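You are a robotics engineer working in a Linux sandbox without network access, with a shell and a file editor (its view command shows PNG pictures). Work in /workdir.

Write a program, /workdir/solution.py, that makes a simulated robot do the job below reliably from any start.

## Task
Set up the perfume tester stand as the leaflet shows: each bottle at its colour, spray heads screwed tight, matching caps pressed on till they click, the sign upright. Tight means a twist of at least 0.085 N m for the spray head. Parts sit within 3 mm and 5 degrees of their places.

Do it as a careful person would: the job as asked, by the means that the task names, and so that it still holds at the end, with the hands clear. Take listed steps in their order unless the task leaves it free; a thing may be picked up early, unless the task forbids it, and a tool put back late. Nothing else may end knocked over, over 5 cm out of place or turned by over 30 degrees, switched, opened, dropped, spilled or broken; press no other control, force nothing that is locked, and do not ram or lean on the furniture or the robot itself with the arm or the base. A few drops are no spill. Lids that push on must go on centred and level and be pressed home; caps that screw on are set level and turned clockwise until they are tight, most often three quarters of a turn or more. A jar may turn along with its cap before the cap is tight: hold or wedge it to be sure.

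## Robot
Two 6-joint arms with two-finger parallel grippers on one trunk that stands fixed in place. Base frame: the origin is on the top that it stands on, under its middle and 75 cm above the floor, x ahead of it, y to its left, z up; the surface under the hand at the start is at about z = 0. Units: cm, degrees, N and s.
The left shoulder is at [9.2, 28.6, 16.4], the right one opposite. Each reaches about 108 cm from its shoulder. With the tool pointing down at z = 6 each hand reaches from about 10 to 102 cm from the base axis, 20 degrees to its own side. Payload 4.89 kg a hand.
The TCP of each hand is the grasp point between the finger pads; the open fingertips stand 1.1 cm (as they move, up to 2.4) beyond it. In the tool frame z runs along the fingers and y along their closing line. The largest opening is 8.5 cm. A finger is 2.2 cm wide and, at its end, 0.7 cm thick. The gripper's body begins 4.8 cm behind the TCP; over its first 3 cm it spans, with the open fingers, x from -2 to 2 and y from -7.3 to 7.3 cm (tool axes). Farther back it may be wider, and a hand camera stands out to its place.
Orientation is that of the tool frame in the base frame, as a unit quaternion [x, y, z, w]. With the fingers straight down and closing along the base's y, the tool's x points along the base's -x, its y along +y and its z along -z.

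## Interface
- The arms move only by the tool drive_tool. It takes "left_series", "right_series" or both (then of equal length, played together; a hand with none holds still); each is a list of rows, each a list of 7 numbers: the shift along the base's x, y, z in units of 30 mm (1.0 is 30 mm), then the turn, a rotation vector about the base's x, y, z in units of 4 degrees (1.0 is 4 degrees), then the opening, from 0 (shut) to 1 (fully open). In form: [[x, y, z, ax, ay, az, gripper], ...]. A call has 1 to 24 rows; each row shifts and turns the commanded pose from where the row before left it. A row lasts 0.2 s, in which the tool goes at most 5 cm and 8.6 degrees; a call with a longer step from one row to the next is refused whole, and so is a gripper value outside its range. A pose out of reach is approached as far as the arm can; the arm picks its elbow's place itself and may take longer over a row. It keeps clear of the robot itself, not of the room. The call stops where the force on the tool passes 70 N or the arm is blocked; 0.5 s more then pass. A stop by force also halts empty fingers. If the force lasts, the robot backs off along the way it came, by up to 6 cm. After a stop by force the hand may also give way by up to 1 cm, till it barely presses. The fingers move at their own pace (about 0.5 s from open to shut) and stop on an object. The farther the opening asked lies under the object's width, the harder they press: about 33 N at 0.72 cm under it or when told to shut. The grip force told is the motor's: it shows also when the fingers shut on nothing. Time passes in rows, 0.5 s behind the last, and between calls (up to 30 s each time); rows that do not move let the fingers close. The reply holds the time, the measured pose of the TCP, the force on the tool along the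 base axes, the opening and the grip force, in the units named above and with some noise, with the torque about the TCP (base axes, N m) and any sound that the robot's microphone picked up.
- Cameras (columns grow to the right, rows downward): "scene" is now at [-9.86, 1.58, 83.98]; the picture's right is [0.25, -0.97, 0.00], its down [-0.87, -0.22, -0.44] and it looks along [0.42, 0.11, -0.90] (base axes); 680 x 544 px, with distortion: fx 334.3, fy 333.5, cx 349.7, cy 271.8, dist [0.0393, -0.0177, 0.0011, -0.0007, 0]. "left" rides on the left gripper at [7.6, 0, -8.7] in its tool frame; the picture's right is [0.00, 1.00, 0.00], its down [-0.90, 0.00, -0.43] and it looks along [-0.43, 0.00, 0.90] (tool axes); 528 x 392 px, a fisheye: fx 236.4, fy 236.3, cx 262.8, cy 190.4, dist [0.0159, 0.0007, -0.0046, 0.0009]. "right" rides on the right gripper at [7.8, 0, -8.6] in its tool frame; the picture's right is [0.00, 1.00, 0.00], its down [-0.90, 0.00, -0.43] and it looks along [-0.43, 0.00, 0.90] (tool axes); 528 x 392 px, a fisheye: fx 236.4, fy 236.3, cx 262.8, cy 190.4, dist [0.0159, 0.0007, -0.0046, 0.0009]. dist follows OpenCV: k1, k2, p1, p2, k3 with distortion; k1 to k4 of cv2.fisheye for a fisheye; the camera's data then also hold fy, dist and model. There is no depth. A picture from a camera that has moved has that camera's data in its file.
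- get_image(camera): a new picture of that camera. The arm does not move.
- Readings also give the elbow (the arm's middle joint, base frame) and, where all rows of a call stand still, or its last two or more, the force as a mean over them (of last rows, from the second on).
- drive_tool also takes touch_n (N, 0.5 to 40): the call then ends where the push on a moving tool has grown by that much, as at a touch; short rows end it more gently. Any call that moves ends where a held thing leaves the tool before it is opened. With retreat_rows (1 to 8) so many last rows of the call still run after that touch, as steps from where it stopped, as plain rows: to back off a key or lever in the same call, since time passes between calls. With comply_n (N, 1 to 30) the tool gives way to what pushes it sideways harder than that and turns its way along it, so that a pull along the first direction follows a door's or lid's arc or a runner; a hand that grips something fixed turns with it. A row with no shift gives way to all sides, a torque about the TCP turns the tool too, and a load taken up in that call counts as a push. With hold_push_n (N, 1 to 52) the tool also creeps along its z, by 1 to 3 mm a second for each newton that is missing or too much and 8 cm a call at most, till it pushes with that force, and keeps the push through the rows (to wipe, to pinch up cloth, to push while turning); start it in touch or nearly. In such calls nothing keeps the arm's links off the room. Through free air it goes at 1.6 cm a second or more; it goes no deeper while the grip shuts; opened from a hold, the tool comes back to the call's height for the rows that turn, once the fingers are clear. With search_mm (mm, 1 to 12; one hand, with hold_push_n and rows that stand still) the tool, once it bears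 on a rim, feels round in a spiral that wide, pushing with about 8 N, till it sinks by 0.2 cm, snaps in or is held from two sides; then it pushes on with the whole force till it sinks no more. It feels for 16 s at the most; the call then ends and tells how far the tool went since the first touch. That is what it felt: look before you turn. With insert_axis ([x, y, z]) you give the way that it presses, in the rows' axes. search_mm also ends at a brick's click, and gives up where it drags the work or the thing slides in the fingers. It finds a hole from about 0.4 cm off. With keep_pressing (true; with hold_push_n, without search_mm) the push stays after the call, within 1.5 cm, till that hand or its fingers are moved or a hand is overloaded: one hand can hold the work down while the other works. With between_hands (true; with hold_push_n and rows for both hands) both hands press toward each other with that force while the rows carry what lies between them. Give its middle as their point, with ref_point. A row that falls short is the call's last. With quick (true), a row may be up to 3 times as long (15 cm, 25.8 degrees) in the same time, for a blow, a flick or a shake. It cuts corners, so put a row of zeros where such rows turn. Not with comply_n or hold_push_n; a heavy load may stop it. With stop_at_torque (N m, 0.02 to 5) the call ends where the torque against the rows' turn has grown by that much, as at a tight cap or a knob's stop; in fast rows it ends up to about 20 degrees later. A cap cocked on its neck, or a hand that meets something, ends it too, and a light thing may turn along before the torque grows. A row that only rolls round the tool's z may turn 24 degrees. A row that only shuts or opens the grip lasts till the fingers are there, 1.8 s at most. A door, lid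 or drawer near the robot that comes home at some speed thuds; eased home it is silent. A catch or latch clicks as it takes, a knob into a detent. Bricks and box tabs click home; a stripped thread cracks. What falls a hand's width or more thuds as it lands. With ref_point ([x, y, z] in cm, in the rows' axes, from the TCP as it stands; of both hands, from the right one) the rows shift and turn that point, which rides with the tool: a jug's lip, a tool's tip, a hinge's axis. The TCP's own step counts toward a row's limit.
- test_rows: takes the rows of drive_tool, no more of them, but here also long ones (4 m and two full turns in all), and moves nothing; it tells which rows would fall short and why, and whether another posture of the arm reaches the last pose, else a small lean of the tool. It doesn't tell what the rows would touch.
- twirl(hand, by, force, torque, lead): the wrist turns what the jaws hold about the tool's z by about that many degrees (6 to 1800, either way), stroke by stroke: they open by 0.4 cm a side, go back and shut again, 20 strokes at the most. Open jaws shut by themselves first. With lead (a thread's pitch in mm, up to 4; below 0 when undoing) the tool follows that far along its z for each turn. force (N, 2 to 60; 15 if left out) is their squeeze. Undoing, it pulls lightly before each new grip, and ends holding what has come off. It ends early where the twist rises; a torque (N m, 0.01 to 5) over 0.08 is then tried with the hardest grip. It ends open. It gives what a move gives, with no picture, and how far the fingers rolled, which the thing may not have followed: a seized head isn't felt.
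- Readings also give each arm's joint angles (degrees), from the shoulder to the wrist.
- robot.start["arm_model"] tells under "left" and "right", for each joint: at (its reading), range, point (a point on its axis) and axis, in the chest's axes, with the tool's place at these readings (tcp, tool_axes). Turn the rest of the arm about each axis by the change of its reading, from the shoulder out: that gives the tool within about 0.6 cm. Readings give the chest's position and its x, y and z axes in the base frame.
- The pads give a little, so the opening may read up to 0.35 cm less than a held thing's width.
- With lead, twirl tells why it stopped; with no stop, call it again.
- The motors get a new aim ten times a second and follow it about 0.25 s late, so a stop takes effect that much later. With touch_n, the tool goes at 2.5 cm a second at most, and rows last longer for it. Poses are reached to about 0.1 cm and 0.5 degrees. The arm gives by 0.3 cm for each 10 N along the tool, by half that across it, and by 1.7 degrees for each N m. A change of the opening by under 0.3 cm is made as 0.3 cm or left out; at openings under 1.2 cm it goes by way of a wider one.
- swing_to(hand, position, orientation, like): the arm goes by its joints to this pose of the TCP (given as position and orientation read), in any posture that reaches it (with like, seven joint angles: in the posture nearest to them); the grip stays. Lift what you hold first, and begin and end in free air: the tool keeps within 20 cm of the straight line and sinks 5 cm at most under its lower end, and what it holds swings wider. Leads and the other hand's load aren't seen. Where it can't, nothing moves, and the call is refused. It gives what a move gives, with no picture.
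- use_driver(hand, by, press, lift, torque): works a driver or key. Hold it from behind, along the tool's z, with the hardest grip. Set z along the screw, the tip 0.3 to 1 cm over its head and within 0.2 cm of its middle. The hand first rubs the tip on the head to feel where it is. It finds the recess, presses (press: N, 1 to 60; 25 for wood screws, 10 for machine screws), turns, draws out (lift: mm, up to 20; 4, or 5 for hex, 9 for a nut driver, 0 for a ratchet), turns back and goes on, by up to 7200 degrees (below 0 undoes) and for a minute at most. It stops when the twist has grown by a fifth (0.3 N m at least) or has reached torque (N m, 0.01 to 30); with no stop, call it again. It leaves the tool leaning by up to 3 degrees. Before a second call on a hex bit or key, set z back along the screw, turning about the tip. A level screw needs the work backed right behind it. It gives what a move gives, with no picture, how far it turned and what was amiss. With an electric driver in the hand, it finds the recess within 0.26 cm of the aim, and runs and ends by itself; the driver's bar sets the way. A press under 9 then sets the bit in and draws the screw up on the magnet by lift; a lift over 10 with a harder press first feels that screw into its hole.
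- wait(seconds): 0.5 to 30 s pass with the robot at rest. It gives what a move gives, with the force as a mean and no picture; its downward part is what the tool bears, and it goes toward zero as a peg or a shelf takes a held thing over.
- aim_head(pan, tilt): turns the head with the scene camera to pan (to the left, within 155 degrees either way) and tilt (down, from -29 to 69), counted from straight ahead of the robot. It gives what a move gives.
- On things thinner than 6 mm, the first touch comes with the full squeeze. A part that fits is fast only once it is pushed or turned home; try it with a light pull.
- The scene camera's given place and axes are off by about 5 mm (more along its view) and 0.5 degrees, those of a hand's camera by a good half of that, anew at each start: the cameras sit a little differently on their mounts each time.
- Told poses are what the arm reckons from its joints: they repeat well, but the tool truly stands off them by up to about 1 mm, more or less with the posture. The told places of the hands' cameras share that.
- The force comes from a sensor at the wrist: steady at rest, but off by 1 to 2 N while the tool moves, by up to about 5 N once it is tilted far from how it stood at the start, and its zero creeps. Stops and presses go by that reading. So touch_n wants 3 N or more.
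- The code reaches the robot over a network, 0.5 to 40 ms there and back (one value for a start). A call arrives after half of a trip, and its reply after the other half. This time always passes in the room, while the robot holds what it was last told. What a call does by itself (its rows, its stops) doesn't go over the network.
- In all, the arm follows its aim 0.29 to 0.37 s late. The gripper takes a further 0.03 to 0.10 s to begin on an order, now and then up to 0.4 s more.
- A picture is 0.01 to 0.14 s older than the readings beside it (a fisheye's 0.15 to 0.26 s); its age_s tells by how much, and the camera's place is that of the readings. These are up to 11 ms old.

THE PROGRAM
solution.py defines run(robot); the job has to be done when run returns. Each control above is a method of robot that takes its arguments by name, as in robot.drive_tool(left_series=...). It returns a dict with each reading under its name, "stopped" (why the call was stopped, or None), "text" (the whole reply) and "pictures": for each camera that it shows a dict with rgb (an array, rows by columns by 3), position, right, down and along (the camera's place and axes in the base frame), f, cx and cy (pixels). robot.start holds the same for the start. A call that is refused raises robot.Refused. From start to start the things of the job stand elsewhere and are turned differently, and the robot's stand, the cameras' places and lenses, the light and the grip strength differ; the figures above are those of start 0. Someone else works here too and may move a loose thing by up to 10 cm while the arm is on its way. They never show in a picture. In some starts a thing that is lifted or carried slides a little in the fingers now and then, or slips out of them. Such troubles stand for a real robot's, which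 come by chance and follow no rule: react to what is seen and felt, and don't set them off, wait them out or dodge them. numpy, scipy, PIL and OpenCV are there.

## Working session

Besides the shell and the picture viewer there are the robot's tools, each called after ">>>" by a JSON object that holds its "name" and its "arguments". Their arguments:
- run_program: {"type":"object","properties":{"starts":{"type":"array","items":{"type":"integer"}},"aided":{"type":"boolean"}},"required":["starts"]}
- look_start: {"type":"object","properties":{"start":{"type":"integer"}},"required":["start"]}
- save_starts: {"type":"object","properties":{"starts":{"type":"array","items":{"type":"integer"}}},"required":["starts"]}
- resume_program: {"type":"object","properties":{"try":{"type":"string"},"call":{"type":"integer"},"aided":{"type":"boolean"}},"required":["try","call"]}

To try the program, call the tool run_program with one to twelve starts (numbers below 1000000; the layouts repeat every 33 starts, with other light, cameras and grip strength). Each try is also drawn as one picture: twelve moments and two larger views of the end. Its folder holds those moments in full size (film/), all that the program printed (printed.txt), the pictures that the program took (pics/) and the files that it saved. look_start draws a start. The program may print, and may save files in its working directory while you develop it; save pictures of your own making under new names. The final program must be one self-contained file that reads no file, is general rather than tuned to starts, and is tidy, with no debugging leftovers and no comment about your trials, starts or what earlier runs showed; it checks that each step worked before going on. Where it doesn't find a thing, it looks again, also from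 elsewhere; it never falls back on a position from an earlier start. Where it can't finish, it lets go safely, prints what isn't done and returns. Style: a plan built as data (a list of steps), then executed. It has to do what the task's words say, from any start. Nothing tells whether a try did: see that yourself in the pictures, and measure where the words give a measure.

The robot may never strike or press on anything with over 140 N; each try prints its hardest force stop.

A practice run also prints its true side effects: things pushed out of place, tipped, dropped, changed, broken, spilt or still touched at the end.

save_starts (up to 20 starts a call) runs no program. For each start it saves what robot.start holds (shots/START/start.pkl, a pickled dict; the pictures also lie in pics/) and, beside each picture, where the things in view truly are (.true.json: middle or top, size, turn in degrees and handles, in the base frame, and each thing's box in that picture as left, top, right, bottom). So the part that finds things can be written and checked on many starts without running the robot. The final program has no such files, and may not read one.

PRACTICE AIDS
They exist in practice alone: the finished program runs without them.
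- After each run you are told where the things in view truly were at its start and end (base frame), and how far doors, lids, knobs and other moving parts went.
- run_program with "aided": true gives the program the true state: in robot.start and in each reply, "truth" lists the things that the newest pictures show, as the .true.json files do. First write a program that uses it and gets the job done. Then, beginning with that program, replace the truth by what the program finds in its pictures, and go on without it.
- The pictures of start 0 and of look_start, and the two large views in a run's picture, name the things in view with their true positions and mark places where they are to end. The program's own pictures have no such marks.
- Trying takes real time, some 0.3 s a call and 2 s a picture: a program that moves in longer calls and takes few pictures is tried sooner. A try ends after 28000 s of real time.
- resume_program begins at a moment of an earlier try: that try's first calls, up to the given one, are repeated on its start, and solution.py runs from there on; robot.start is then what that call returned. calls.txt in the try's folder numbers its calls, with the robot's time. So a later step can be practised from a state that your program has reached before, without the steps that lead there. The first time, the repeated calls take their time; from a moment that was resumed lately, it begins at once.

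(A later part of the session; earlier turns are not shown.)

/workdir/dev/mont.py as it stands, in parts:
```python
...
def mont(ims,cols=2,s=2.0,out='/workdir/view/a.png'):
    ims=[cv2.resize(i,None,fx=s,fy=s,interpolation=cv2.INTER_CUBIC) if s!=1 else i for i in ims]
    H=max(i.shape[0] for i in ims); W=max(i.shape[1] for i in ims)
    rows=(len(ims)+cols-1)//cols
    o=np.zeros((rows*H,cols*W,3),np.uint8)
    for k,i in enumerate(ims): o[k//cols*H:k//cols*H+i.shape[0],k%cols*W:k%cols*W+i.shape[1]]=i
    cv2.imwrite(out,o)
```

```bash
cd /workdir; cat src/p4*.py; cat src/p2*.py
```

```text
# ---------------------------------------------------------------------------------- finding

LANDMARKS = {  # kind: the paint, place and size of a blob that gives it away
    "stand": ("green", (pocket_x("green"), LABEL_ROW, STAND_TOP), 0.9), "board": ("wood", (0, 0, BOARD_TOP), 7.0),
    "bottle": ("own", (0, 0, 3.0), 1.2), "cap": ("own", (0, 0, 2.0), 1.1), "head": ("grey", (0, 0, 5.9), 0.7)}
FIXTURES = ("stand", "board")
GREY = PAINTS.index("grey")
ENOUGH_SUPPORT = {"stand": 0.38, "board": 0.4, "sign": 0.4, "bottle": 0.38, "cap": 0.48, "head": 0.47}


def body_points(kind):
    """The hull of a part without a spray head's tube, which may hang in a hole."""
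    points = hull_points(kind)
    return points[points[:, 2] >= COLLAR_FOOT - 0.01] if kind == "head" else points


def settled(kind, poses, known):
    """The poses raised or lowered till the part rests on the table or on a fixture."""
    points, poses = to_world(poses, body_points(kind)), poses.copy()
    ground = np.zeros(points.shape[:2])
    for fixture in (thing for thing in known if thing.kind in FIXTURES):
        local = to_local(fixture.pose, points)[..., :2]
        for _, centre, half in fixture.shape.solids:
            ground = np.maximum(ground, (np.abs(local - centre[:2]) < half[:2] - 0.1).all(-1) * (centre[2] + half[2]))
    poses[:, 2, 3] += np.maximum((ground - points[..., 2]).max(1), -poses[:, 2, 3])
    return poses


def overlaps(thing, others):
    """Whether the thing reaches into one of the others, or is that very thing once more."""
    points = to_world(thing.pose, body_points(thing.kind))
    return any(other.distance(points).min() < -0.6 or other.kind == thing.kind and other.distance(points.mean(0)) < 0
               for other in others if other is not thing)


class Space:
    """A grid over the table whose cells hold how well the views agree on each paint there."""

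    def __init__(self, views, known, step, height):
        eyes = np.array([view.pose[:2, 3] for view in views])
        self.views, self.step, self.low = views, step, np.append(eyes.min(0) - 26, step / 2)
        axes = [np.arange(low, high, step) for low, high in zip(self.low, (*eyes.max(0) + 26, height))]
        self.cells = np.stack(np.meshgrid(*axes, indexing="ij"), axis=-1)
        points = self.cells.reshape(-1, 3)
        votes, counts = np.zeros((GREY + 1, len(points)), np.float32), np.zeros(len(points), np.float32)
        for view in views:
            shown, rows, columns = view.shows(points, known)
            paints = view.paints[:len(votes)].copy()
            paints[GREY] *= view.beside(thing for thing in known if thing.kind in ("stand", "sign"))
            votes[:, shown] += paints[:, rows[shown], columns[shown]]
            counts += shown
        self.agreement = (votes / (counts + 0.7)).reshape(-1, *self.cells.shape[:3])

    def read(self, paints, points):
        indices = np.clip(((points - self.low) / self.step).round().astype(int), 0, np.array(self.cells.shape[:3]) - 1)
        return self.agreement[(paints, *np.moveaxis(indices, -1, 0))]

    def blobs(self, paint, size, level=None):
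        """The middles of blobs of this paint, the clearest first; with a level, only at that height."""
        layers = slice(None) if level is None else slice(int(level / self.step), int(level / self.step) + 1)
        field, cells = self.agreement[PAINTS.index(paint)][:, :, layers], self.cells[:, :, layers]
        narrow, wide = (ndimage.gaussian_filter(field, np.multiply(sigmas, size / self.step))
                        for sigmas in ((0.8, 0.8, 0.8), (2, 2, 0.8)))
        contrast = narrow - wide
        peaks = (contrast == ndimage.maximum_filter(contrast, 2 * int(1.3 * size / self.step) + 1)) & (contrast > 0.07)
        return cells[peaks][np.argsort(-contrast[peaks])]

    def likeness(self, thing, poses):
        """For each pose, how much more of the thing's paint lies just inside its edges than just outside."""
        shape = thing.shape
        samples = np.flatnonzero(thing.paint_numbers(slice(None)) <= GREY)
        samples = samples[::len(samples) // 70 + 1]
        paints, outward = thing.paint_numbers(samples), unit(shape.outward[samples])
        surface = shape.points[samples] + np.abs(shape.radii[samples, None]) * outward
        label = 0.7 * (thing.kind == "bottle")
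        inside, outside = (np.minimum(self.read(paints, points) + label * self.read(GREY, points), 1)
                           for points in (to_world(poses, surface + outward * self.step * depth) for depth in (-0.6, 1.6)))
        if thing.kind in FIXTURES:
            inside += self.read(PAINTS.index("cloth"), to_world(poses, surface + outward * self.step * 1.6))
        return (inside - 0.7 * outside).mean(1)

    def guesses(self, thing, blob, known, keep=4):
        """The few likeliest and clearly different poses of the thing with its landmark near the blob."""
        random, (_, landmark, size) = np.random.default_rng(0), LANDMARKS[thing.kind]
        loose = thing.kind not in FIXTURES
        count = 3000 if loose else 15000
        angles = random.uniform(0, 360, (count, 3))
        angles[:, 1] = loose * np.choose(np.arange(count) % 6, [0, 90, 90, 90, angles[:, 1] / 2, angles[:, 1] / 12])
        angles[angles[:, 1] == 90, 2] = 0
        spread = np.array([1, 1, 0]) * max(0.7 * size, 0.8 * self.step)

        def rated(turns, places):
            poses = np.tile(np.eye(4), (len(places), 1, 1))
            poses[:, :3, :3], poses[:, :2, 3] = turns.as_matrix(), (places - turns.apply(landmark))[:, :2]
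            poses = settled(thing.kind, poses, known) if loose else poses
            return self.likeness(thing, poses), poses

        turns, places = Rotation.from_euler("ZXZ", angles, degrees=True), blob + random.normal(size=(count, 3)) * spread
        ratings, poses = rated(turns, places)
        for _ in range(keep):
            best = ratings.argmax()
            turned, place, telling = turns[best], places[best], poses[:, :3, 2 if loose else 0]
            ratings[angle_between(telling, telling[best]) < 40] = -1
            for share in (0.8, 0.4, 0.2, 0.1):
                tries = (Rotation.from_rotvec(random.normal(size=(150, 3)) * (0, 0, 10 * share), degrees=True) * turned,
                         place + random.normal(size=(150, 3)) * spread * share)
                rating, nearby = rated(*tries)
                turned, place = (choices[rating.argmax()] for choices in tries)
            yield thing.at(nearby[rating.argmax()])


def about_centre(thing, rotation):
    return thing.at(shift(thing.centre) @ rotation @ shift(-thing.centre) @ thing.pose)


def levelled(thing, known):
    """The part as it would rest if it stood upright or lay flat, whichever is nearer."""
    sides = np.vstack([thing.pose[:3, :3].T, -thing.pose[:3, :3].T])
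    if thing.kind != "bottle":
        sides = np.array([thing.axis, -thing.axis, unit(Z - thing.axis * thing.axis[2])])
    pose = about_centre(thing, turn_onto(sides[sides[:, 2].argmax()], Z)).pose
    return thing.at(settled(thing.kind, pose[None], known)[0])


def polished(views, guess, known):
    """The best of a free fit, a level one, and fits from further along the axis or turned round."""
    def rated(thing):
        fit(views, [thing], known, FREE, (3, 2, 2))
        level = levelled(thing, known)
        fit(views, [level], known, SLIDING, (3, 2, 2))
        afloat = abs(settled(thing.kind, thing.pose[None], known)[0, 2, 3] - thing.pose[2, 3]) > 0.5
        askew = thing.kind == "head" and tilt(thing.pose) < 12  # in the rack it can only be upright
        return [(support(views, level, known) - overlaps(level, known), level),
                (support(views, thing, known) - overlaps(thing, known) - 0.03 - 0.05 * afloat - 0.1 * askew, thing)]

    options = rated(guess)
    rating, thing = best_of(options)
    if thing.kind != "cap" and tilt(thing.pose) > 45 and rating > 0.3:
        middle = to_world(thing.pose, np.array(LANDMARKS[thing.kind][1]))
        slid = [thing.pose @ shift(Z * step) for step in (-1.2, -0.6, 0.6, 1.2)]
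        for pose in (*slid, turn_about(middle, Z, 180) @ thing.pose):
            options += rated(thing.at(pose))
    return best_of(options)


def mouth_contrast(views, cap, known, end):
    """How uneven the cap's end face looks: the closed end is plain, the open one shaded within."""
    angles = np.arange(16) * np.pi / 8
    face = np.array([(radius * np.cos(a), radius * np.sin(a), end * CAP_HEIGHT) for radius in (0.4, 0.8, 1.35) for a in angles])
    points, total, weights = to_world(cap.pose, face), 0.0, 0.0
    for view in views:
        sight = view.pose[:3, 3] - points.mean(0)
        facing = (2 * end - 1) * cap.axis @ unit(sight)
        if facing > 0.25 and view.shows(points, [other for other in known if other is not cap])[0].all():
            brightness = sample(view.rgb, view.project(points)[None])[0].sum(1)
            weight = (facing * 30 / np.linalg.norm(sight)) ** 2
            total, weights = total + weight * brightness.std() / brightness.mean(), weights + weight
    return total / weights if weights else np.nan


def right_way_round(views, cap, known):
    """The cap with its frame at its open end; an end that no view shows counts as halfway plain."""
    foot, top = (np.nan_to_num(mouth_contrast(views, cap, known, end), nan=0.13) for end in (0, 1))
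    return cap if foot >= top else cap.at(cap.pose @ turn_about(cap.shape.centre, X, 180))


def find(space, kind, colour, known, count=1, table=None):
    """Up to so many things of this kind that aren't known yet, the best borne out first; with a map, none amid clutter."""
    views, (paint, landmark, size) = space.views, LANDMARKS[kind]
    blobs = space.blobs(colour if paint == "own" else paint, size, landmark[2] if kind in FIXTURES else None)
    blobs = blobs if table is None else blobs[table.open_at(blobs)]
    blobs = [blob for blob in blobs[:60] if all(thing.distance(blob) > 0.2 for thing in known)][:14 if kind == "head" else 5]
    guesses = [guess for blob in blobs for guess in space.guesses(Thing(kind, None, colour), blob, known)]
    if kind == "board":  # its paint hardly tells its sides apart
        guesses = [about_centre(guess, turn(Z, angle)) for guess in guesses for angle in (0, 90, 180, 270)]
    rated, found = [], []
    for guess in (guess for guess in guesses if not overlaps(guess, known)):
        fit(views, [guess], known, SLIDING, (8, 5, 4) if kind in FIXTURES else (4, 2))
        rated.append((support(views, guess, known), guess))
    rated = best_first(rated)
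    if kind not in FIXTURES:
        rated = best_first(polished(views, guess, known) for _, guess in rated[:2 + 2 * count])
    for rating, thing in rated:
        if rating > ENOUGH_SUPPORT[kind] and len(found) < count and not overlaps(thing, found):
            found.append(right_way_round(views, thing, known) if kind == "cap" else thing)
    return found


def holder_place(board, along=0.0, lean=0.0):
    """The pose of the sign in the board's holder."""
    return board.pose @ shift(HOLDER_ROW, HOLDER_MIDDLE + along, BOARD_TOP) @ turn(Y, lean) @ turn(Z, -90)


def slot_place(lean=0.0):
    """The pose of the sign in the stand's slot, in the stand's frame."""
    return shift(0, SLOT_ROW, SLOT_FLOOR) @ turn_about(Z * SLOT_DEPTH / 2, X, lean)


def seat_in_stand(kind, colour):
    return slot_place() if kind == "sign" else shift(pocket_x(colour), POCKET_ROW, SEAT_HEIGHTS[kind])


def find_at_seats(views, kind, colour, stand, known):
    """Parts of this kind that aren't known yet and already sit at a place in the stand."""
    guesses = [Thing(kind, stand.pose @ seat_in_stand(kind, place), colour) for place in COLOURS if colour in (None, place)]
    return [guess for guess in guesses if not overlaps(guess, [thing for thing in known if thing.kind == kind])
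            and support(views, guess, known) > 0.33]


def find_on_stand(views, stand, known):
    """A spray head that lies on the stand.  Their paints are much alike, so it is told by its edges alone."""
    views = sorted(views, key=lambda view: angle_between(view.pose[:3, 3] - stand.centre, Z))[:3]
    for view in views:
        view.close = True
    lying = turn(X, 90) @ shift(-Z * (COLLAR_FOOT + COLLAR_TOP) / 2)
    guesses = [Thing("head", stand.pose @ shift(x, y, STAND_TOP + COLLAR_WIDTH / 2) @ turn(Z, yaw) @ lying)
               for x, y, yaw in product(np.arange(-12.6, 13, 1.2), np.arange(-4.8, 5, 1.2), range(0, 360, 24))]
    rough = [rated_fit(views[:1], guess, known, SLIDING, (6, 3)) for guess in guesses if not overlaps(guess, known)]
    rating, pose = best_of(rated_fit(views, Thing("head", pose), known, SLIDING, (4, 3, 2))
                           for _, pose in best_first(rough)[:40])
    return [Thing("head", pose)] if rating > 0.62 else []


def find_sign(views, board, stand, known):
    """The sign, if it stands in the holder or in the slot."""
    poses = [holder_place(board, along, lean) for along, lean in product((0, -1.5, 1.5), (-4, 0, 4))]
    poses += [stand.pose @ slot_place(lean) for lean in (-2, 2)]
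    rating, pose = best_of(rated_fit(views, Thing("sign", pose), known, LEANING, (6, 4, 3, 2), pose) for pose in poses)
    return [Thing("sign", pose)] if rating > ENOUGH_SUPPORT["sign"] else []


# ---------------------------------------------------------------------------------- shapes

COLOURS = ("pink", "yellow", "blue", "green")
BOTTLE_WIDTH, BOTTLE_SHOULDER, BOTTLE_HEIGHT = 3.6, 6.23, 7.6
CAP_WIDTH, CAP_HEIGHT = 3.27, 3.8
COLLAR_WIDTH, COLLAR_FOOT, COLLAR_TOP, HEAD_HEIGHT = 2.36, 4.57, 6.23, 7.6
SIGN_WIDTH, SIGN_THICKNESS, SIGN_HEIGHT = 12.0, 0.5, 15.0
STAND_TOP, POCKET_FLOOR, SLOT_FLOOR, SLOT_DEPTH = 3.6, 1.2, 1.6, 2.0
POCKET_PITCH, POCKET_ROW, LABEL_ROW, SLOT_ROW = 6.4, -1.2, -4.5, 4.4
SEAT_HEIGHTS = {"bottle": POCKET_FLOOR, "head": 3.4, "cap": 7.43}
BOARD_TOP, RACK_ROW, RACK_TOP, RACK_PITCH = 0.8, 4.3, 5.8, 7.2
HOLDER_ROW, HOLDER_MIDDLE, HOLDER_TOP = 10.5, 7.0, 2.6


class Shape:
    """Solids to keep clear of and edge samples to find in pictures, in a thing's own frame.

    An edge sample has a point, a tangent, the normals of its two faces, a radius of rounding, the
    direction that leaves its paint, and the name of that paint ("own" is the thing's colour).
    """

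    def __init__(self):
        self.solids, self._samples = [], []

    def edge(self, points, tangent, faces, outward, paint, radius=0.0):
        vectors = [np.broadcast_to(np.asarray(v, float), points.shape) for v in (points, tangent, *faces, outward)]
        self._samples.append((*vectors, np.full(len(points), radius), np.full(len(points), paint, object)))

    def line(self, a, b, faces, outward, paint, radius=0.0, spacing=0.45):
        count = int(np.clip(np.linalg.norm(b - a) / spacing, 1, 16))
        steps = (np.arange(count) + 0.5) / count
        self.edge(a + (b - a) * (0.04 + 0.92 * steps)[:, None], unit(b - a), faces, outward, paint, radius)

    def ring(self, centre, radius, paint, up=Z, rounding=0.0, flat=False):
        angles = np.linspace(0, 2 * np.pi, int(np.clip(16 * radius, 4, 24)), endpoint=False)
        radial = np.outer(np.cos(angles), X) + np.outer(np.sin(angles), Y)
        faces, outward = ((up, up), radial) if flat else ((up, radial), up + radial)
        self.edge(centre + radial * (radius - rounding) - up * rounding, np.cross(Z, radial), faces, outward, paint, rounding)

    def patch(self, centre, u, v, paint):
        normal = unit(np.cross(u, v))
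        for side, along in ((u, v), (-u, v), (v, u), (-v, u)):
            self.line(centre + side - along, centre + side + along, (normal, normal), unit(side), paint)

    def box(self, low, high, paint, rounding=0.0):
        centre, half = np.add(high, low) / 2, np.subtract(high, low) / 2
        self.solids.append((False, centre, half))
        for k, a, b in product(range(3), (1, -1), (1, -1)):
            along, first, second = np.roll(np.eye(3), -k, axis=0) * [[1], [a], [b]]
            middle, reach = centre + (first + second) * (half - rounding), along * (half - rounding)
            self.line(middle - reach, middle + reach, (first, second), first + second, paint, rounding)

    def cylinder(self, low, high, radius, paint, ends=(-1, 1), rounding=0.0):
        self.solids.append((True, Z * (low + high) / 2, np.array([radius, radius, (high - low) / 2])))
        for side in (1, -1):
            self.line(Z * low, Z * high, (0 * Z, 0 * Z), side * X, paint, side * radius, spacing=0.3)
        for end in ends:
            self.ring(Z * (high if end > 0 else low), radius, paint, Z * end, rounding if end > 0 else 0.0)

    def finished(self):
        (self.points, self.tangents, self.first, self.second, self.outward,
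         self.radii, self.paints) = (np.concatenate(column) for column in zip(*self._samples))
        corners = np.array([c + s * h for _, c, h in self.solids for s in (1, -1)])
        self.centre = (corners.max(0) + corners.min(0)) / 2
        self.reach = np.linalg.norm(corners.max(0) - self.centre)
        return self

    def distance(self, points):
        """Signed distance from points of the own frame to the solids."""
        nearest = np.inf
        for is_round, centre, half in self.solids:
            x, y, z = np.moveaxis(np.abs(points - centre), -1, 0)
            gaps = (np.hypot(x, y) - half[0], z - half[2]) if is_round else (x - half[0], y - half[1], z - half[2])
            outside = np.sqrt(sum(np.maximum(gap, 0) ** 2 for gap in gaps))
            nearest = np.minimum(nearest, outside + np.minimum(np.maximum.reduce(gaps), 0))
        return nearest

    def depth(self, eye, ways, grow):
        """How far each ray from the eye goes till it meets the solids, grown by so much."""
        nearest, ways = np.full(len(ways), np.inf), ways + 1e-9
        for is_round, centre, half in self.solids:
            start, half = eye - centre, half + grow
            a, b = (-half - start) / ways, (half - start) / ways
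            enter, leave = np.minimum(a, b).max(1), np.maximum(a, b).min(1)
            if is_round:
                square, mixed = (ways[:, :2] ** 2).sum(1), ways[:, :2] @ start[:2]
                root = np.sqrt(np.maximum(mixed ** 2 - square * (start[:2] @ start[:2] - half[0] ** 2), 0))
                enter, leave = np.maximum(enter, (-mixed - root) / square), np.minimum(leave, (root - mixed) / square)
            nearest = np.where((leave > enter) & (enter > 0), np.minimum(nearest, enter), nearest)
        return nearest

    def outline(self, eye):
        """The edge samples that face the eye: their numbers, points and ways out of their paint."""
        sight = eye - self.points
        across = np.cross(self.tangents, sight)
        span, length = np.linalg.norm(across, axis=1), np.linalg.norm(sight, axis=1)
        limb = ~self.first.any(1)
        toward = unit(np.cross(across, self.tangents))
        across = unit(across) * np.sign(np.where(limb, self.radii, (across * self.outward).sum(1)))[:, None]
        radii = np.abs(self.radii)[:, None]
        points = self.points + radii * unit(across + toward * radii / span[:, None])
        first, second = ((sight * face).sum(1) / length for face in (self.first, self.second))
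        flat = (self.first == self.second).all(1)
        shown = limb | (np.maximum(first, second) > 0.2) & (flat | (first * second < 0) | (self.radii == 0))
        crease = ~flat & (np.minimum(first, second) > 0)
        chosen = np.flatnonzero(shown & (span > 0.3 * length))
        return chosen, points[chosen], across[chosen], crease[chosen]


def pocket_x(colour):
    return (COLOURS.index(colour) - 1.5) * POCKET_PITCH


def bottle_shape():
    shape, half = Shape(), BOTTLE_WIDTH / 2
    shape.box((-half, -half, 0), (half, half, BOTTLE_SHOULDER), "own", rounding=0.32)
    shape.cylinder(BOTTLE_SHOULDER, BOTTLE_HEIGHT, 0.88, "own", ends=(1,), rounding=0.05)
    shape.ring(Z * BOTTLE_HEIGHT, 0.57, "dark", flat=True)
    for face in (X, -X, Y, -Y):
        shape.patch(face * half + Z * 4.25, np.cross(Z, face) * 1.41, Z * 1.13, "white")
    return shape.finished()


def cap_shape():
    shape = Shape()
    shape.cylinder(0, CAP_HEIGHT, CAP_WIDTH / 2, "own", rounding=0.19)
    return shape.finished()


def head_shape():
    shape = Shape()
    shape.cylinder(0, COLLAR_FOOT, 0.16, "grey", ends=(-1,))
    shape.cylinder(COLLAR_FOOT, COLLAR_TOP, COLLAR_WIDTH / 2, "grey")
    shape.cylinder(COLLAR_TOP, HEAD_HEIGHT, 0.69, "grey", ends=(1,), rounding=0.07)
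    return shape.finished()


def sign_shape():
    shape, half = Shape(), np.array([SIGN_WIDTH, SIGN_THICKNESS, 0]) / 2
    shape.box(-half, half + Z * SIGN_HEIGHT, "grey")
    for face in (Y, -Y):
        shape.patch(face * half + Z * 13.53, np.cross(Z, face) * 5.77, Z * 1.25, "dark")
    return shape.finished()


def stand_shape():
    shape = Shape()
    shape.box((-13.5, -5.8, 0), (13.5, 5.8, STAND_TOP), "grey")
    for colour in COLOURS:
        shape.patch(np.array([pocket_x(colour), POCKET_ROW, STAND_TOP]), X * 1.87, Y * 1.87, "any")
        shape.patch(np.array([pocket_x(colour), LABEL_ROW, STAND_TOP]), X * 2.49, Y * 0.89, colour)
    shape.patch(np.array([0, SLOT_ROW, STAND_TOP]), X * 6.05, Y * 0.29, "dark")
    return shape.finished()


def board_shape():
    shape = Shape()
    shape.box((-12.5, -14.5, 0), (12.5, 14.5, BOARD_TOP), "wood")
    shape.box((RACK_ROW - 1.3, -13.5, BOARD_TOP), (RACK_ROW + 1.3, 13.5, RACK_TOP), "any")
    shape.box((HOLDER_ROW - 1.1, HOLDER_MIDDLE - 7, BOARD_TOP), (HOLDER_ROW + 1.1, HOLDER_MIDDLE + 7, HOLDER_TOP), "any")
    for k in range(4):
        shape.ring(np.array([RACK_ROW, (k - 1.5) * RACK_PITCH, RACK_TOP]), 0.41, "dark", flat=True)
    return shape.finished()


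def mast_shape():
    shape = Shape()
    shape.cylinder(0, 10.5, 7.6, "dark")
    shape.box((-14, -5, 0), (1.5, 3.5, 90), "dark")
    return shape.finished()


SHAPES = {"bottle": bottle_shape(), "cap": cap_shape(), "head": head_shape(), "sign": sign_shape(),
          "stand": stand_shape(), "board": board_shape(), "mast": mast_shape()}


@dataclass(eq=False)
class Thing:
    """Something in the room.  Its frame has z along its axis and the origin in the middle of its foot."""
    kind: str
    pose: np.ndarray
    colour: str = None
    held: bool = False
    clicked: bool = False
    screwed: float = 0.0

    @property
    def shape(self):
        return SHAPES[self.kind]

    @property
    def centre(self):
        return to_world(self.pose, self.shape.centre)

    @property
    def axis(self):
        return self.pose[:3, 2]

    def paint_numbers(self, samples):
        return np.array([PAINTS.index(self.colour if name == "own" else name) for name in self.shape.paints[samples]])

    def at(self, pose):
        return Thing(self.kind, pose, self.colour, self.held)

    def distance(self, points):
        return self.shape.distance(to_local(self.pose, points))

    def depth(self, eye, ways, grow):
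        depths, sight = np.full(len(ways), np.inf), self.centre - eye
        near = np.flatnonzero(sight @ sight - (ways @ sight) ** 2 < (self.shape.reach + grow) ** 2)
        if len(near):
            depths[near] = self.shape.depth(to_local(self.pose, eye), ways[near] @ self.pose[:3, :3], grow)
        return depths

    def __str__(self):
        name = "spray head" if self.kind == "head" else self.kind
        return f"{self.colour} {name}" if self.colour else name


@lru_cache
def hull_points(kind):
    """Points on the surface of a part, to keep it clear of other things while it is carried."""
    points = []
    for is_round, centre, half in SHAPES[kind].solids:
        axes = [np.linspace(-1, 1, int(np.ceil(2 * h / 1.3)) + 1) for h in half]
        if is_round:
            grid = [(np.cos(a), np.sin(a), z) for a in np.arange(8) * np.pi / 4 for z in axes[2]]
        else:
            grid = [p for p in product(*axes) if np.abs(p).max() == 1]
        points.append(centre + half * np.array(grid))
    return np.concatenate(points)
```

```bash
cd /workdir/dev; python - <<'EOF'
import cv2; from mont import *
P='/workdir/runs/038_start2019/pics/'
ims=[cv2.imread(P+'%d_left.png'%k) for k in (571,625,627,629,631,634,636,638)]
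mont(ims,3,1.2)
EOF
cat /workdir/runs/038_start2019/pics/627_left.json; cat data.py | head -60; cat ../src/p6*.py
```

```text
{"position": [36.3, 23.96, 41.34], "right": [-0.0011, 1.0, 0.0023], "down": [0.9982, 0.001, 0.0597], "along": [0.0597, 0.0023, -0.9982], "f": 236.4, "cx": 262.8, "cy": 190.4, "fy": 236.3, "dist": [0.0159, 0.0007, -0.0046, 0.0009], "model": "fisheye", "age_s": 0.229}import sys,pickle,glob,re; sys.path.insert(0,'/workdir/dev')
import numpy as np
from scipy.spatial.transform import Rotation as Rot
RUNS=sorted(glob.glob('/workdir/runs/010_*')+glob.glob('/workdir/runs/011_*'))
H={'bottle':7.6,'cap':3.8,'head':7.6,'sign':15,'stand':3.6}
def kind_of(n):
    if n=='tester stand': return 'stand',None
    if n=='scent sign': return 'sign',None
    if n=='spray head': return 'head',None
    if n=='tester parts board': return 'board',None
    if n=='tester stand leaflet': return 'leaflet',None
    if n.endswith('tester cap'): return 'cap',n.split()[0]
    if n.endswith(' tester'): return 'bottle',n.split()[0]
    return None,None
def true_pose(t):
    k,c=kind_of(t['name']); P=np.eye(4); ce=np.array(t['centre'],float)
    if k in H:
        P[:3,:3]=Rot.from_euler('ZX',[t['yaw'],t['tilt']],degrees=True).as_matrix(); P[:3,3]=ce-P[:3,2]*H[k]/2
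    else:
        P[:3,:3]=Rot.from_euler('Z',t['yaw']+90,degrees=True).as_matrix(); P[:3,3]=ce*[1,1,0]
    return P
def truths(lists):
    out={}
    for L in lists:
        for t in L or []:
            k,c=kind_of(t['name'])
            if k: out[(k,c,tuple(np.round(t['centre'],0)) if k=='head' else 0)]=(k,c,true_pose(t))
    return list(out.values())
def load(r): return pickle.load(open(r+'/log.pkl','rb'))
class FakeHand:
    def __init__(s): s.mount=np.zeros(6)
def views_of(L,hand=None):
    import lib
    hand=hand or FakeHand(); out=[]
    for l in L:
        hand.pose,hand.width=l[2],l[3]; out.append(lib.View(l[4],hand,False))
    return out
def draw(v,things,s=2,others=None,crop=None):
    import lib,cv2
    im=cv2.resize((v.rgb[:,:,::-1]*255).astype(np.uint8),None,fx=s,fy=s,interpolation=cv2.INTER_CUBIC)
    for t in things:
        loc,n,o=v.edges(t,others or things,2)
        for q,oo in zip(v.project(lib.to_world(t.pose,loc)),o):
            cv2.circle(im,tuple(int(x) for x in np.round((q+0.5)*s-0.5)),1,(0,0,0) if np.isnan(oo) else ((0,0,255) if abs(oo)<1 else (255,255,0)),-1)
    return im
# ---------------------------------------------------------------------------------- hands

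ROWS_PER_CALL = 22
GIVE = 0.045  # cm that the arm yields for each newton


def raised(pose, by):
    return shift(Z * by) @ pose


class Hand:
    """One arm with its gripper and camera: its last readings, and what it holds.

    The grip is the tool's pose in the frame of the load.
    """

    def __init__(self, robot, name):
        self.robot, self.name, self.arm = robot, name, Arm(name, robot.start)
        self.mount, self.calibrated, self.touched = np.zeros(6), False, None
        self.opening, self.load, self.grip, self.held_width = FULL_OPENING, None, None, 0.0
        self.read(robot.start)
        self.eye = to_local(self.pose, np.array(robot.start["pictures"][name]["position"]))

    def read(self, reply):
        self.reply, self.width = reply, reply[f"{self.name}_width"]
        self.pose = shift(reply[f"{self.name}_position"])
        self.pose[:3, :3] = Rotation.from_quat(reply[f"{self.name}_orientation"]).as_matrix()
        if self.touched and any(sound in str(reply.get("heard")) for sound in ("click", "snap")):
            self.touched.clicked = True
        if self.load is None:
            return
        load, load.pose = self.load, self.pose @ inverse(self.grip)
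        if self.width < 0.2:
            load.held, self.load = False, None
            raise Setback(f"the {load} slipped out of the fingers")
        if abs(self.width - self.held_width) > 0.3:
            self.held_width = self.width
            raise Setback(f"the {load} shifted in the fingers")

    def call(self, control, **arguments):
        """Runs one of the robot's controls; gives the reason why it stopped early, if it did."""
        try:
            self.read(getattr(self.robot, control)(**arguments))
        except self.robot.Refused as refusal:
            raise Setback(f"the robot refused a move: {refusal}") from refusal
        return self.reply["stopped"]

    def send(self, poses, **options):
        """Drives through the poses, a row each, from where the tool is."""
        before = np.concatenate([self.pose[None], poses[:-1]])
        rows = np.column_stack([(poses - before)[:, :3, 3] / 3, turn_between(before, poses) / 4,
                                np.full(len(poses), self.opening / FULL_OPENING)])
        stopped = self.call("drive_tool", **{f"{self.name}_series": rows.tolist()}, **options)
        if "leant on" in self.reply["text"]:
            self.arm.padding += 1
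            self.call("drive_tool", **{f"{self.name}_series": [[0, 0, 0.2, 0, 0, 0, rows[0, 6]]]})
            raise Setback(f"the {self.name} arm touched something")
        return stopped

    def stay(self, rows=2, **options):
        return self.send(np.repeat(self.pose[None], rows, axis=0), **options)

    def follow(self, poses, **options):
        """Drives along the poses and comes to rest; gives the reason why it stopped early, if it did."""
        for first in range(0, len(poses), ROWS_PER_CALL):
            part = poses[first:first + ROWS_PER_CALL]
            stopped = self.send(np.concatenate([straight(self.pose, part[0]), part[1:], part[-1:]]), **options)
            if stopped:
                return stopped
            if row_lengths(self.pose, part[-1]) > 0.5:
                return "it fell short"
        return None

    def move(self, poses, **options):
        """Like follow, where any stop is a setback."""
        stopped = self.follow(poses, **options)
        if stopped:
            raise Setback(f"the {self.name} hand was stopped: {stopped}")

    def move_to(self, pose, step=ROW_SHIFT, **options):
        self.move(straight(self.pose, pose, step), **options)

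    def feel_to(self, pose, force=4, step=0.3):
        """Goes slowly to the pose or till it touches something; gives how far short it ended."""
        self.follow(straight(self.pose, pose, step), touch_n=force)
        return np.linalg.norm(pose[:3, 3] - self.pose[:3, 3])

    def push(self, force, rows=6, **options):
        """Pushes straight down, then eases off; gives the height that the tool got to."""
        self.stay(rows, hold_push_n=force, insert_axis=[0, 0, -1], **options)
        reached = self.pose
        self.send(raised(reached, GIVE * max(self.reply[f"{self.name}_force"][2], 0))[None])
        return reached[2, 3]

    def set_fingers(self, opening):
        self.opening = min(opening, FULL_OPENING)
        self.stay(1)

    def take(self, thing, grip, width):
        """Shuts the fingers on the thing and checks that they stop at its width."""
        opening = self.opening
        self.set_fingers(0)
        if abs(self.width - width) > 0.3:
            self.stay(3)
        if abs(self.width - width) > 0.3:
            found = self.width
            self.set_fingers(opening)
            raise Setback(f"the fingers shut to {found:.1f} cm on the {thing}")
        self.load, self.touched, self.grip, self.held_width = thing, thing, grip, self.width
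        thing.pose, thing.held = self.pose @ inverse(grip), True

    def let_go(self, opening):
        self.load.held, self.load = False, None
        self.set_fingers(opening)

    def look(self, close=True):
        return View(self.robot.get_image(camera=self.name)["pictures"][self.name], self, close)

    def check_grip(self, view, others):
        """Measures how the load really sits in the fingers: much as it did, slid down, or turned between the pads."""
        load, collar = self.load, to_world(self.load.pose, Z * COLLAR_TOP - Z)
        guesses = [(0, load.pose, EDGE_ON if load.kind == "sign" else IN_GRIP)]
        if load.kind != "sign":
            guesses += [(0.06, raised(load.pose, -sag), IN_GRIP) for sag in (0.4, 0.8, 1.2)]
        if load.kind == "head" and angle_between(load.axis, view.pose[:3, 3] - collar) > 17:  # not seen end on
            guesses += [(0.085, turn_about(collar, self.pose[:3, 1], angle) @ load.pose, PIVOTED)
                        for angle in (-28, -16, -8, 8, 16, 28)]
        fits = [(doubt, *rated_fit([view], load.at(pose), others, spread, (5, 3, 2), self.pose))
                for doubt, pose, spread in guesses]
        rating, pose = best_of((rating - doubt, pose) for doubt, rating, pose in fits)
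        if rating < 0.22:
            raise Setback(f"the {load} doesn't sit in the fingers as it should")
        load.pose, self.grip = pose, inverse(pose) @ self.pose

[ WARN:0@0.009] global loadsave.cpp:275 findDecoder imread_('/workdir/runs/038_start2019/pics/571_left.png'): can't open/read file: check file path/integrity
Traceback (most recent call last):
  File "<stdin>", line 4, in <module>
  File "/workdir/dev/mont.py", line 3, in mont
    ims=[cv2.resize(i,None,fx=s,fy=s,interpolation=cv2.INTER_CUBIC) if s!=1 else i for i in ims]
         ~~~~~~~~~~^^^^^^^^^^^^^^^^^^^^^^^^^^^^^^^^^^^^^^^^^^^^^^^^
cv2.error: OpenCV(4.12.0) /io/opencv/modules/imgproc/src/resize.cpp:4208: error: (-215:Assertion failed) !ssize.empty() in function 'resize'
```

View /workdir/view/a.png

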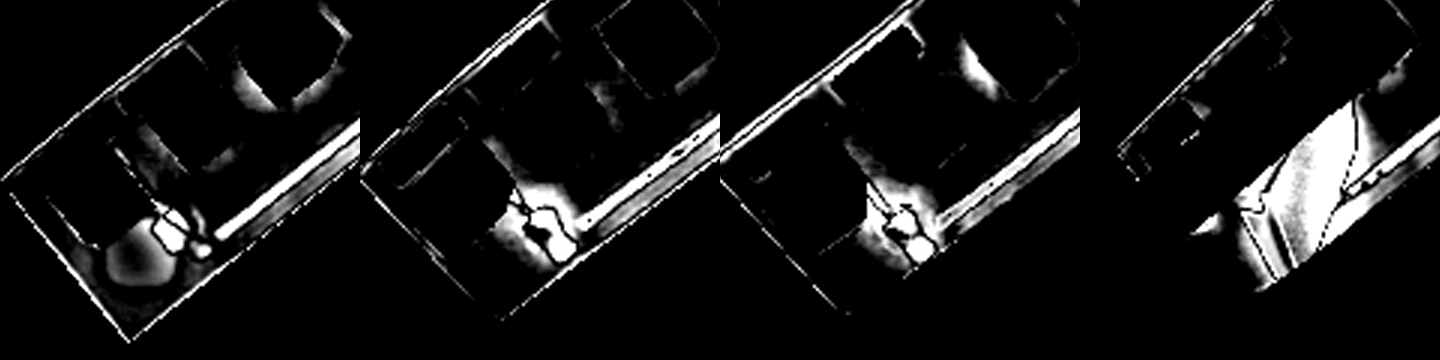

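```bash
cd /workdir/dev; ls /workdir/runs/038_start2019/pics/ | grep png | tr '\n' ' '; tail -30 /workdir/runs/038_start2019/calls.txt; python - <<'EOF'
import cv2,glob; from mont import *
P=sorted(glob.glob('/workdir/runs/038_start2019/pics/*_left.png'))[-17:]
print(P)
ims=[cv2.imread(p) for p in P[:9]]
mont(ims,3,1.2)
EOF
```

```text
000_left.png 000_right.png 000_scene.png 009_left.png 014_left.png 019_left.png 024_left.png 028_left.png 031_left.png 035_left.png 039_left.png 042_left.png 044_left.png 048_left.png 057_left.png 066_left.png 076_left.png 083_left.png 092_left.png 099_left.png 108_left.png 117_left.png 125_left.png 133_left.png 144_left.png 152_left.png 159_left.png 172_left.png 180_left.png 184_left.png 187_left.png 189_left.png 191_left.png 193_left.png 195_left.png 197_left.png 199_left.png 208_left.png 210_left.png 212_left.png 214_left.png 216_left.png 218_left.png 220_left.png 223_left.png 231_left.png 239_left.png 250_left.png 258_left.png 266_left.png 274_left.png 282_left.png 293_left.png 300_left.png 306_left.png 315_left.png 323_left.png 329_left.png 336_left.png 344_left.png 353_left.png 356_left.png 358_left.png 360_left.png 362_left.png 364_left.png 366_left.png 369_left.png 371_left.png 378_left.png 384_left.png 393_left.png 401_left.png 407_left.png 417_left.png 426_left.png 440_left.png 449_left.png 459_left.png 462_left.png 464_left.png 466_left.png 468_left.png 470_left.png 472_left.png 474_left.png 476_left.png 478_left.png 480_left.png 482_left.png 484_left.png 486_left.png 488_left.png 491_left.png 494_left.png 496_left.png 499_left.png 501_left.png 503_left.png 505_left.png 507_left.png 509_left.png 511_left.png 513_left.png 515_left.png 517_left.png 519_left.png 521_left.png 524_left.png 527_left.png 529_left.png 531_left.png 533_left.png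 535_left.png 537_left.png 539_left.png 542_left.png 544_left.png 546_left.png 548_left.png 550_left.png 552_left.png 554_left.png 557_left.png 560_left.png 562_left.png 564_left.png 566_left.png 568_left.png 570_left.png 572_left.png 574_left.png 576_left.png 578_left.png 580_left.png 582_left.png 584_left.png 586_left.png 590_left.png 593_left.png 595_left.png 597_left.png 599_left.png 601_left.png 603_left.png 605_left.png 607_left.png 609_left.png 611_left.png 613_left.png 615_left.png 617_left.png 619_left.png 622_left.png 625_left.png 627_left.png 629_left.png 631_left.png 634_left.png 636_left.png 638_left.png 558 1272.1 s get_image
559 1274.2 s drive_tool
560 1274.2 s get_image
561 1276.8 s drive_tool
562 1276.8 s get_image
563 1278.9 s drive_tool
564 1279.0 s get_image
565 1281.7 s drive_tool
566 1281.7 s get_image
567 1284.4 s drive_tool
568 1284.5 s get_image
569 1288.8 s wait
570 1293.7 s drive_tool
571 1293.7 s get_image
572 1294.8 s drive_tool
573 1299.3 s drive_tool
574 1299.3 s get_image
575 1301.7 s drive_tool
576 1301.7 s get_image
577 1303.8 s drive_tool
578 1303.9 s get_image
579 1306.2 s drive_tool
580 1306.2 s get_image
581 1308.4 s drive_tool
582 1308.4 s get_image
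583 1310.9 s drive_tool
584 1311.0 s get_image
585 1313.7 s drive_tool
586 1313.7 s get_image
587 1317.5 s drive_tool
['/workdir/runs/038_start2019/pics/603_left.png', '/workdir/runs/038_start2019/pics/605_left.png', '/workdir/runs/038_start2019/pics/607_left.png', '/workdir/runs/038_start2019/pics/609_left.png', '/workdir/runs/038_start2019/pics/611_left.png', '/workdir/runs/038_start2019/pics/613_left.png', '/workdir/runs/038_start2019/pics/615_left.png', '/workdir/runs/038_start2019/pics/617_left.png', '/workdir/runs/038_start2019/pics/619_left.png', '/workdir/runs/038_start2019/pics/622_left.png', '/workdir/runs/038_start2019/pics/625_left.png', '/workdir/runs/038_start2019/pics/627_left.png', '/workdir/runs/038_start2019/pics/629_left.png', '/workdir/runs/038_start2019/pics/631_left.png', '/workdir/runs/038_start2019/pics/634_left.png', '/workdir/runs/038_start2019/pics/636_left.png', '/workdir/runs/038_start2019/pics/638_left.png']
```

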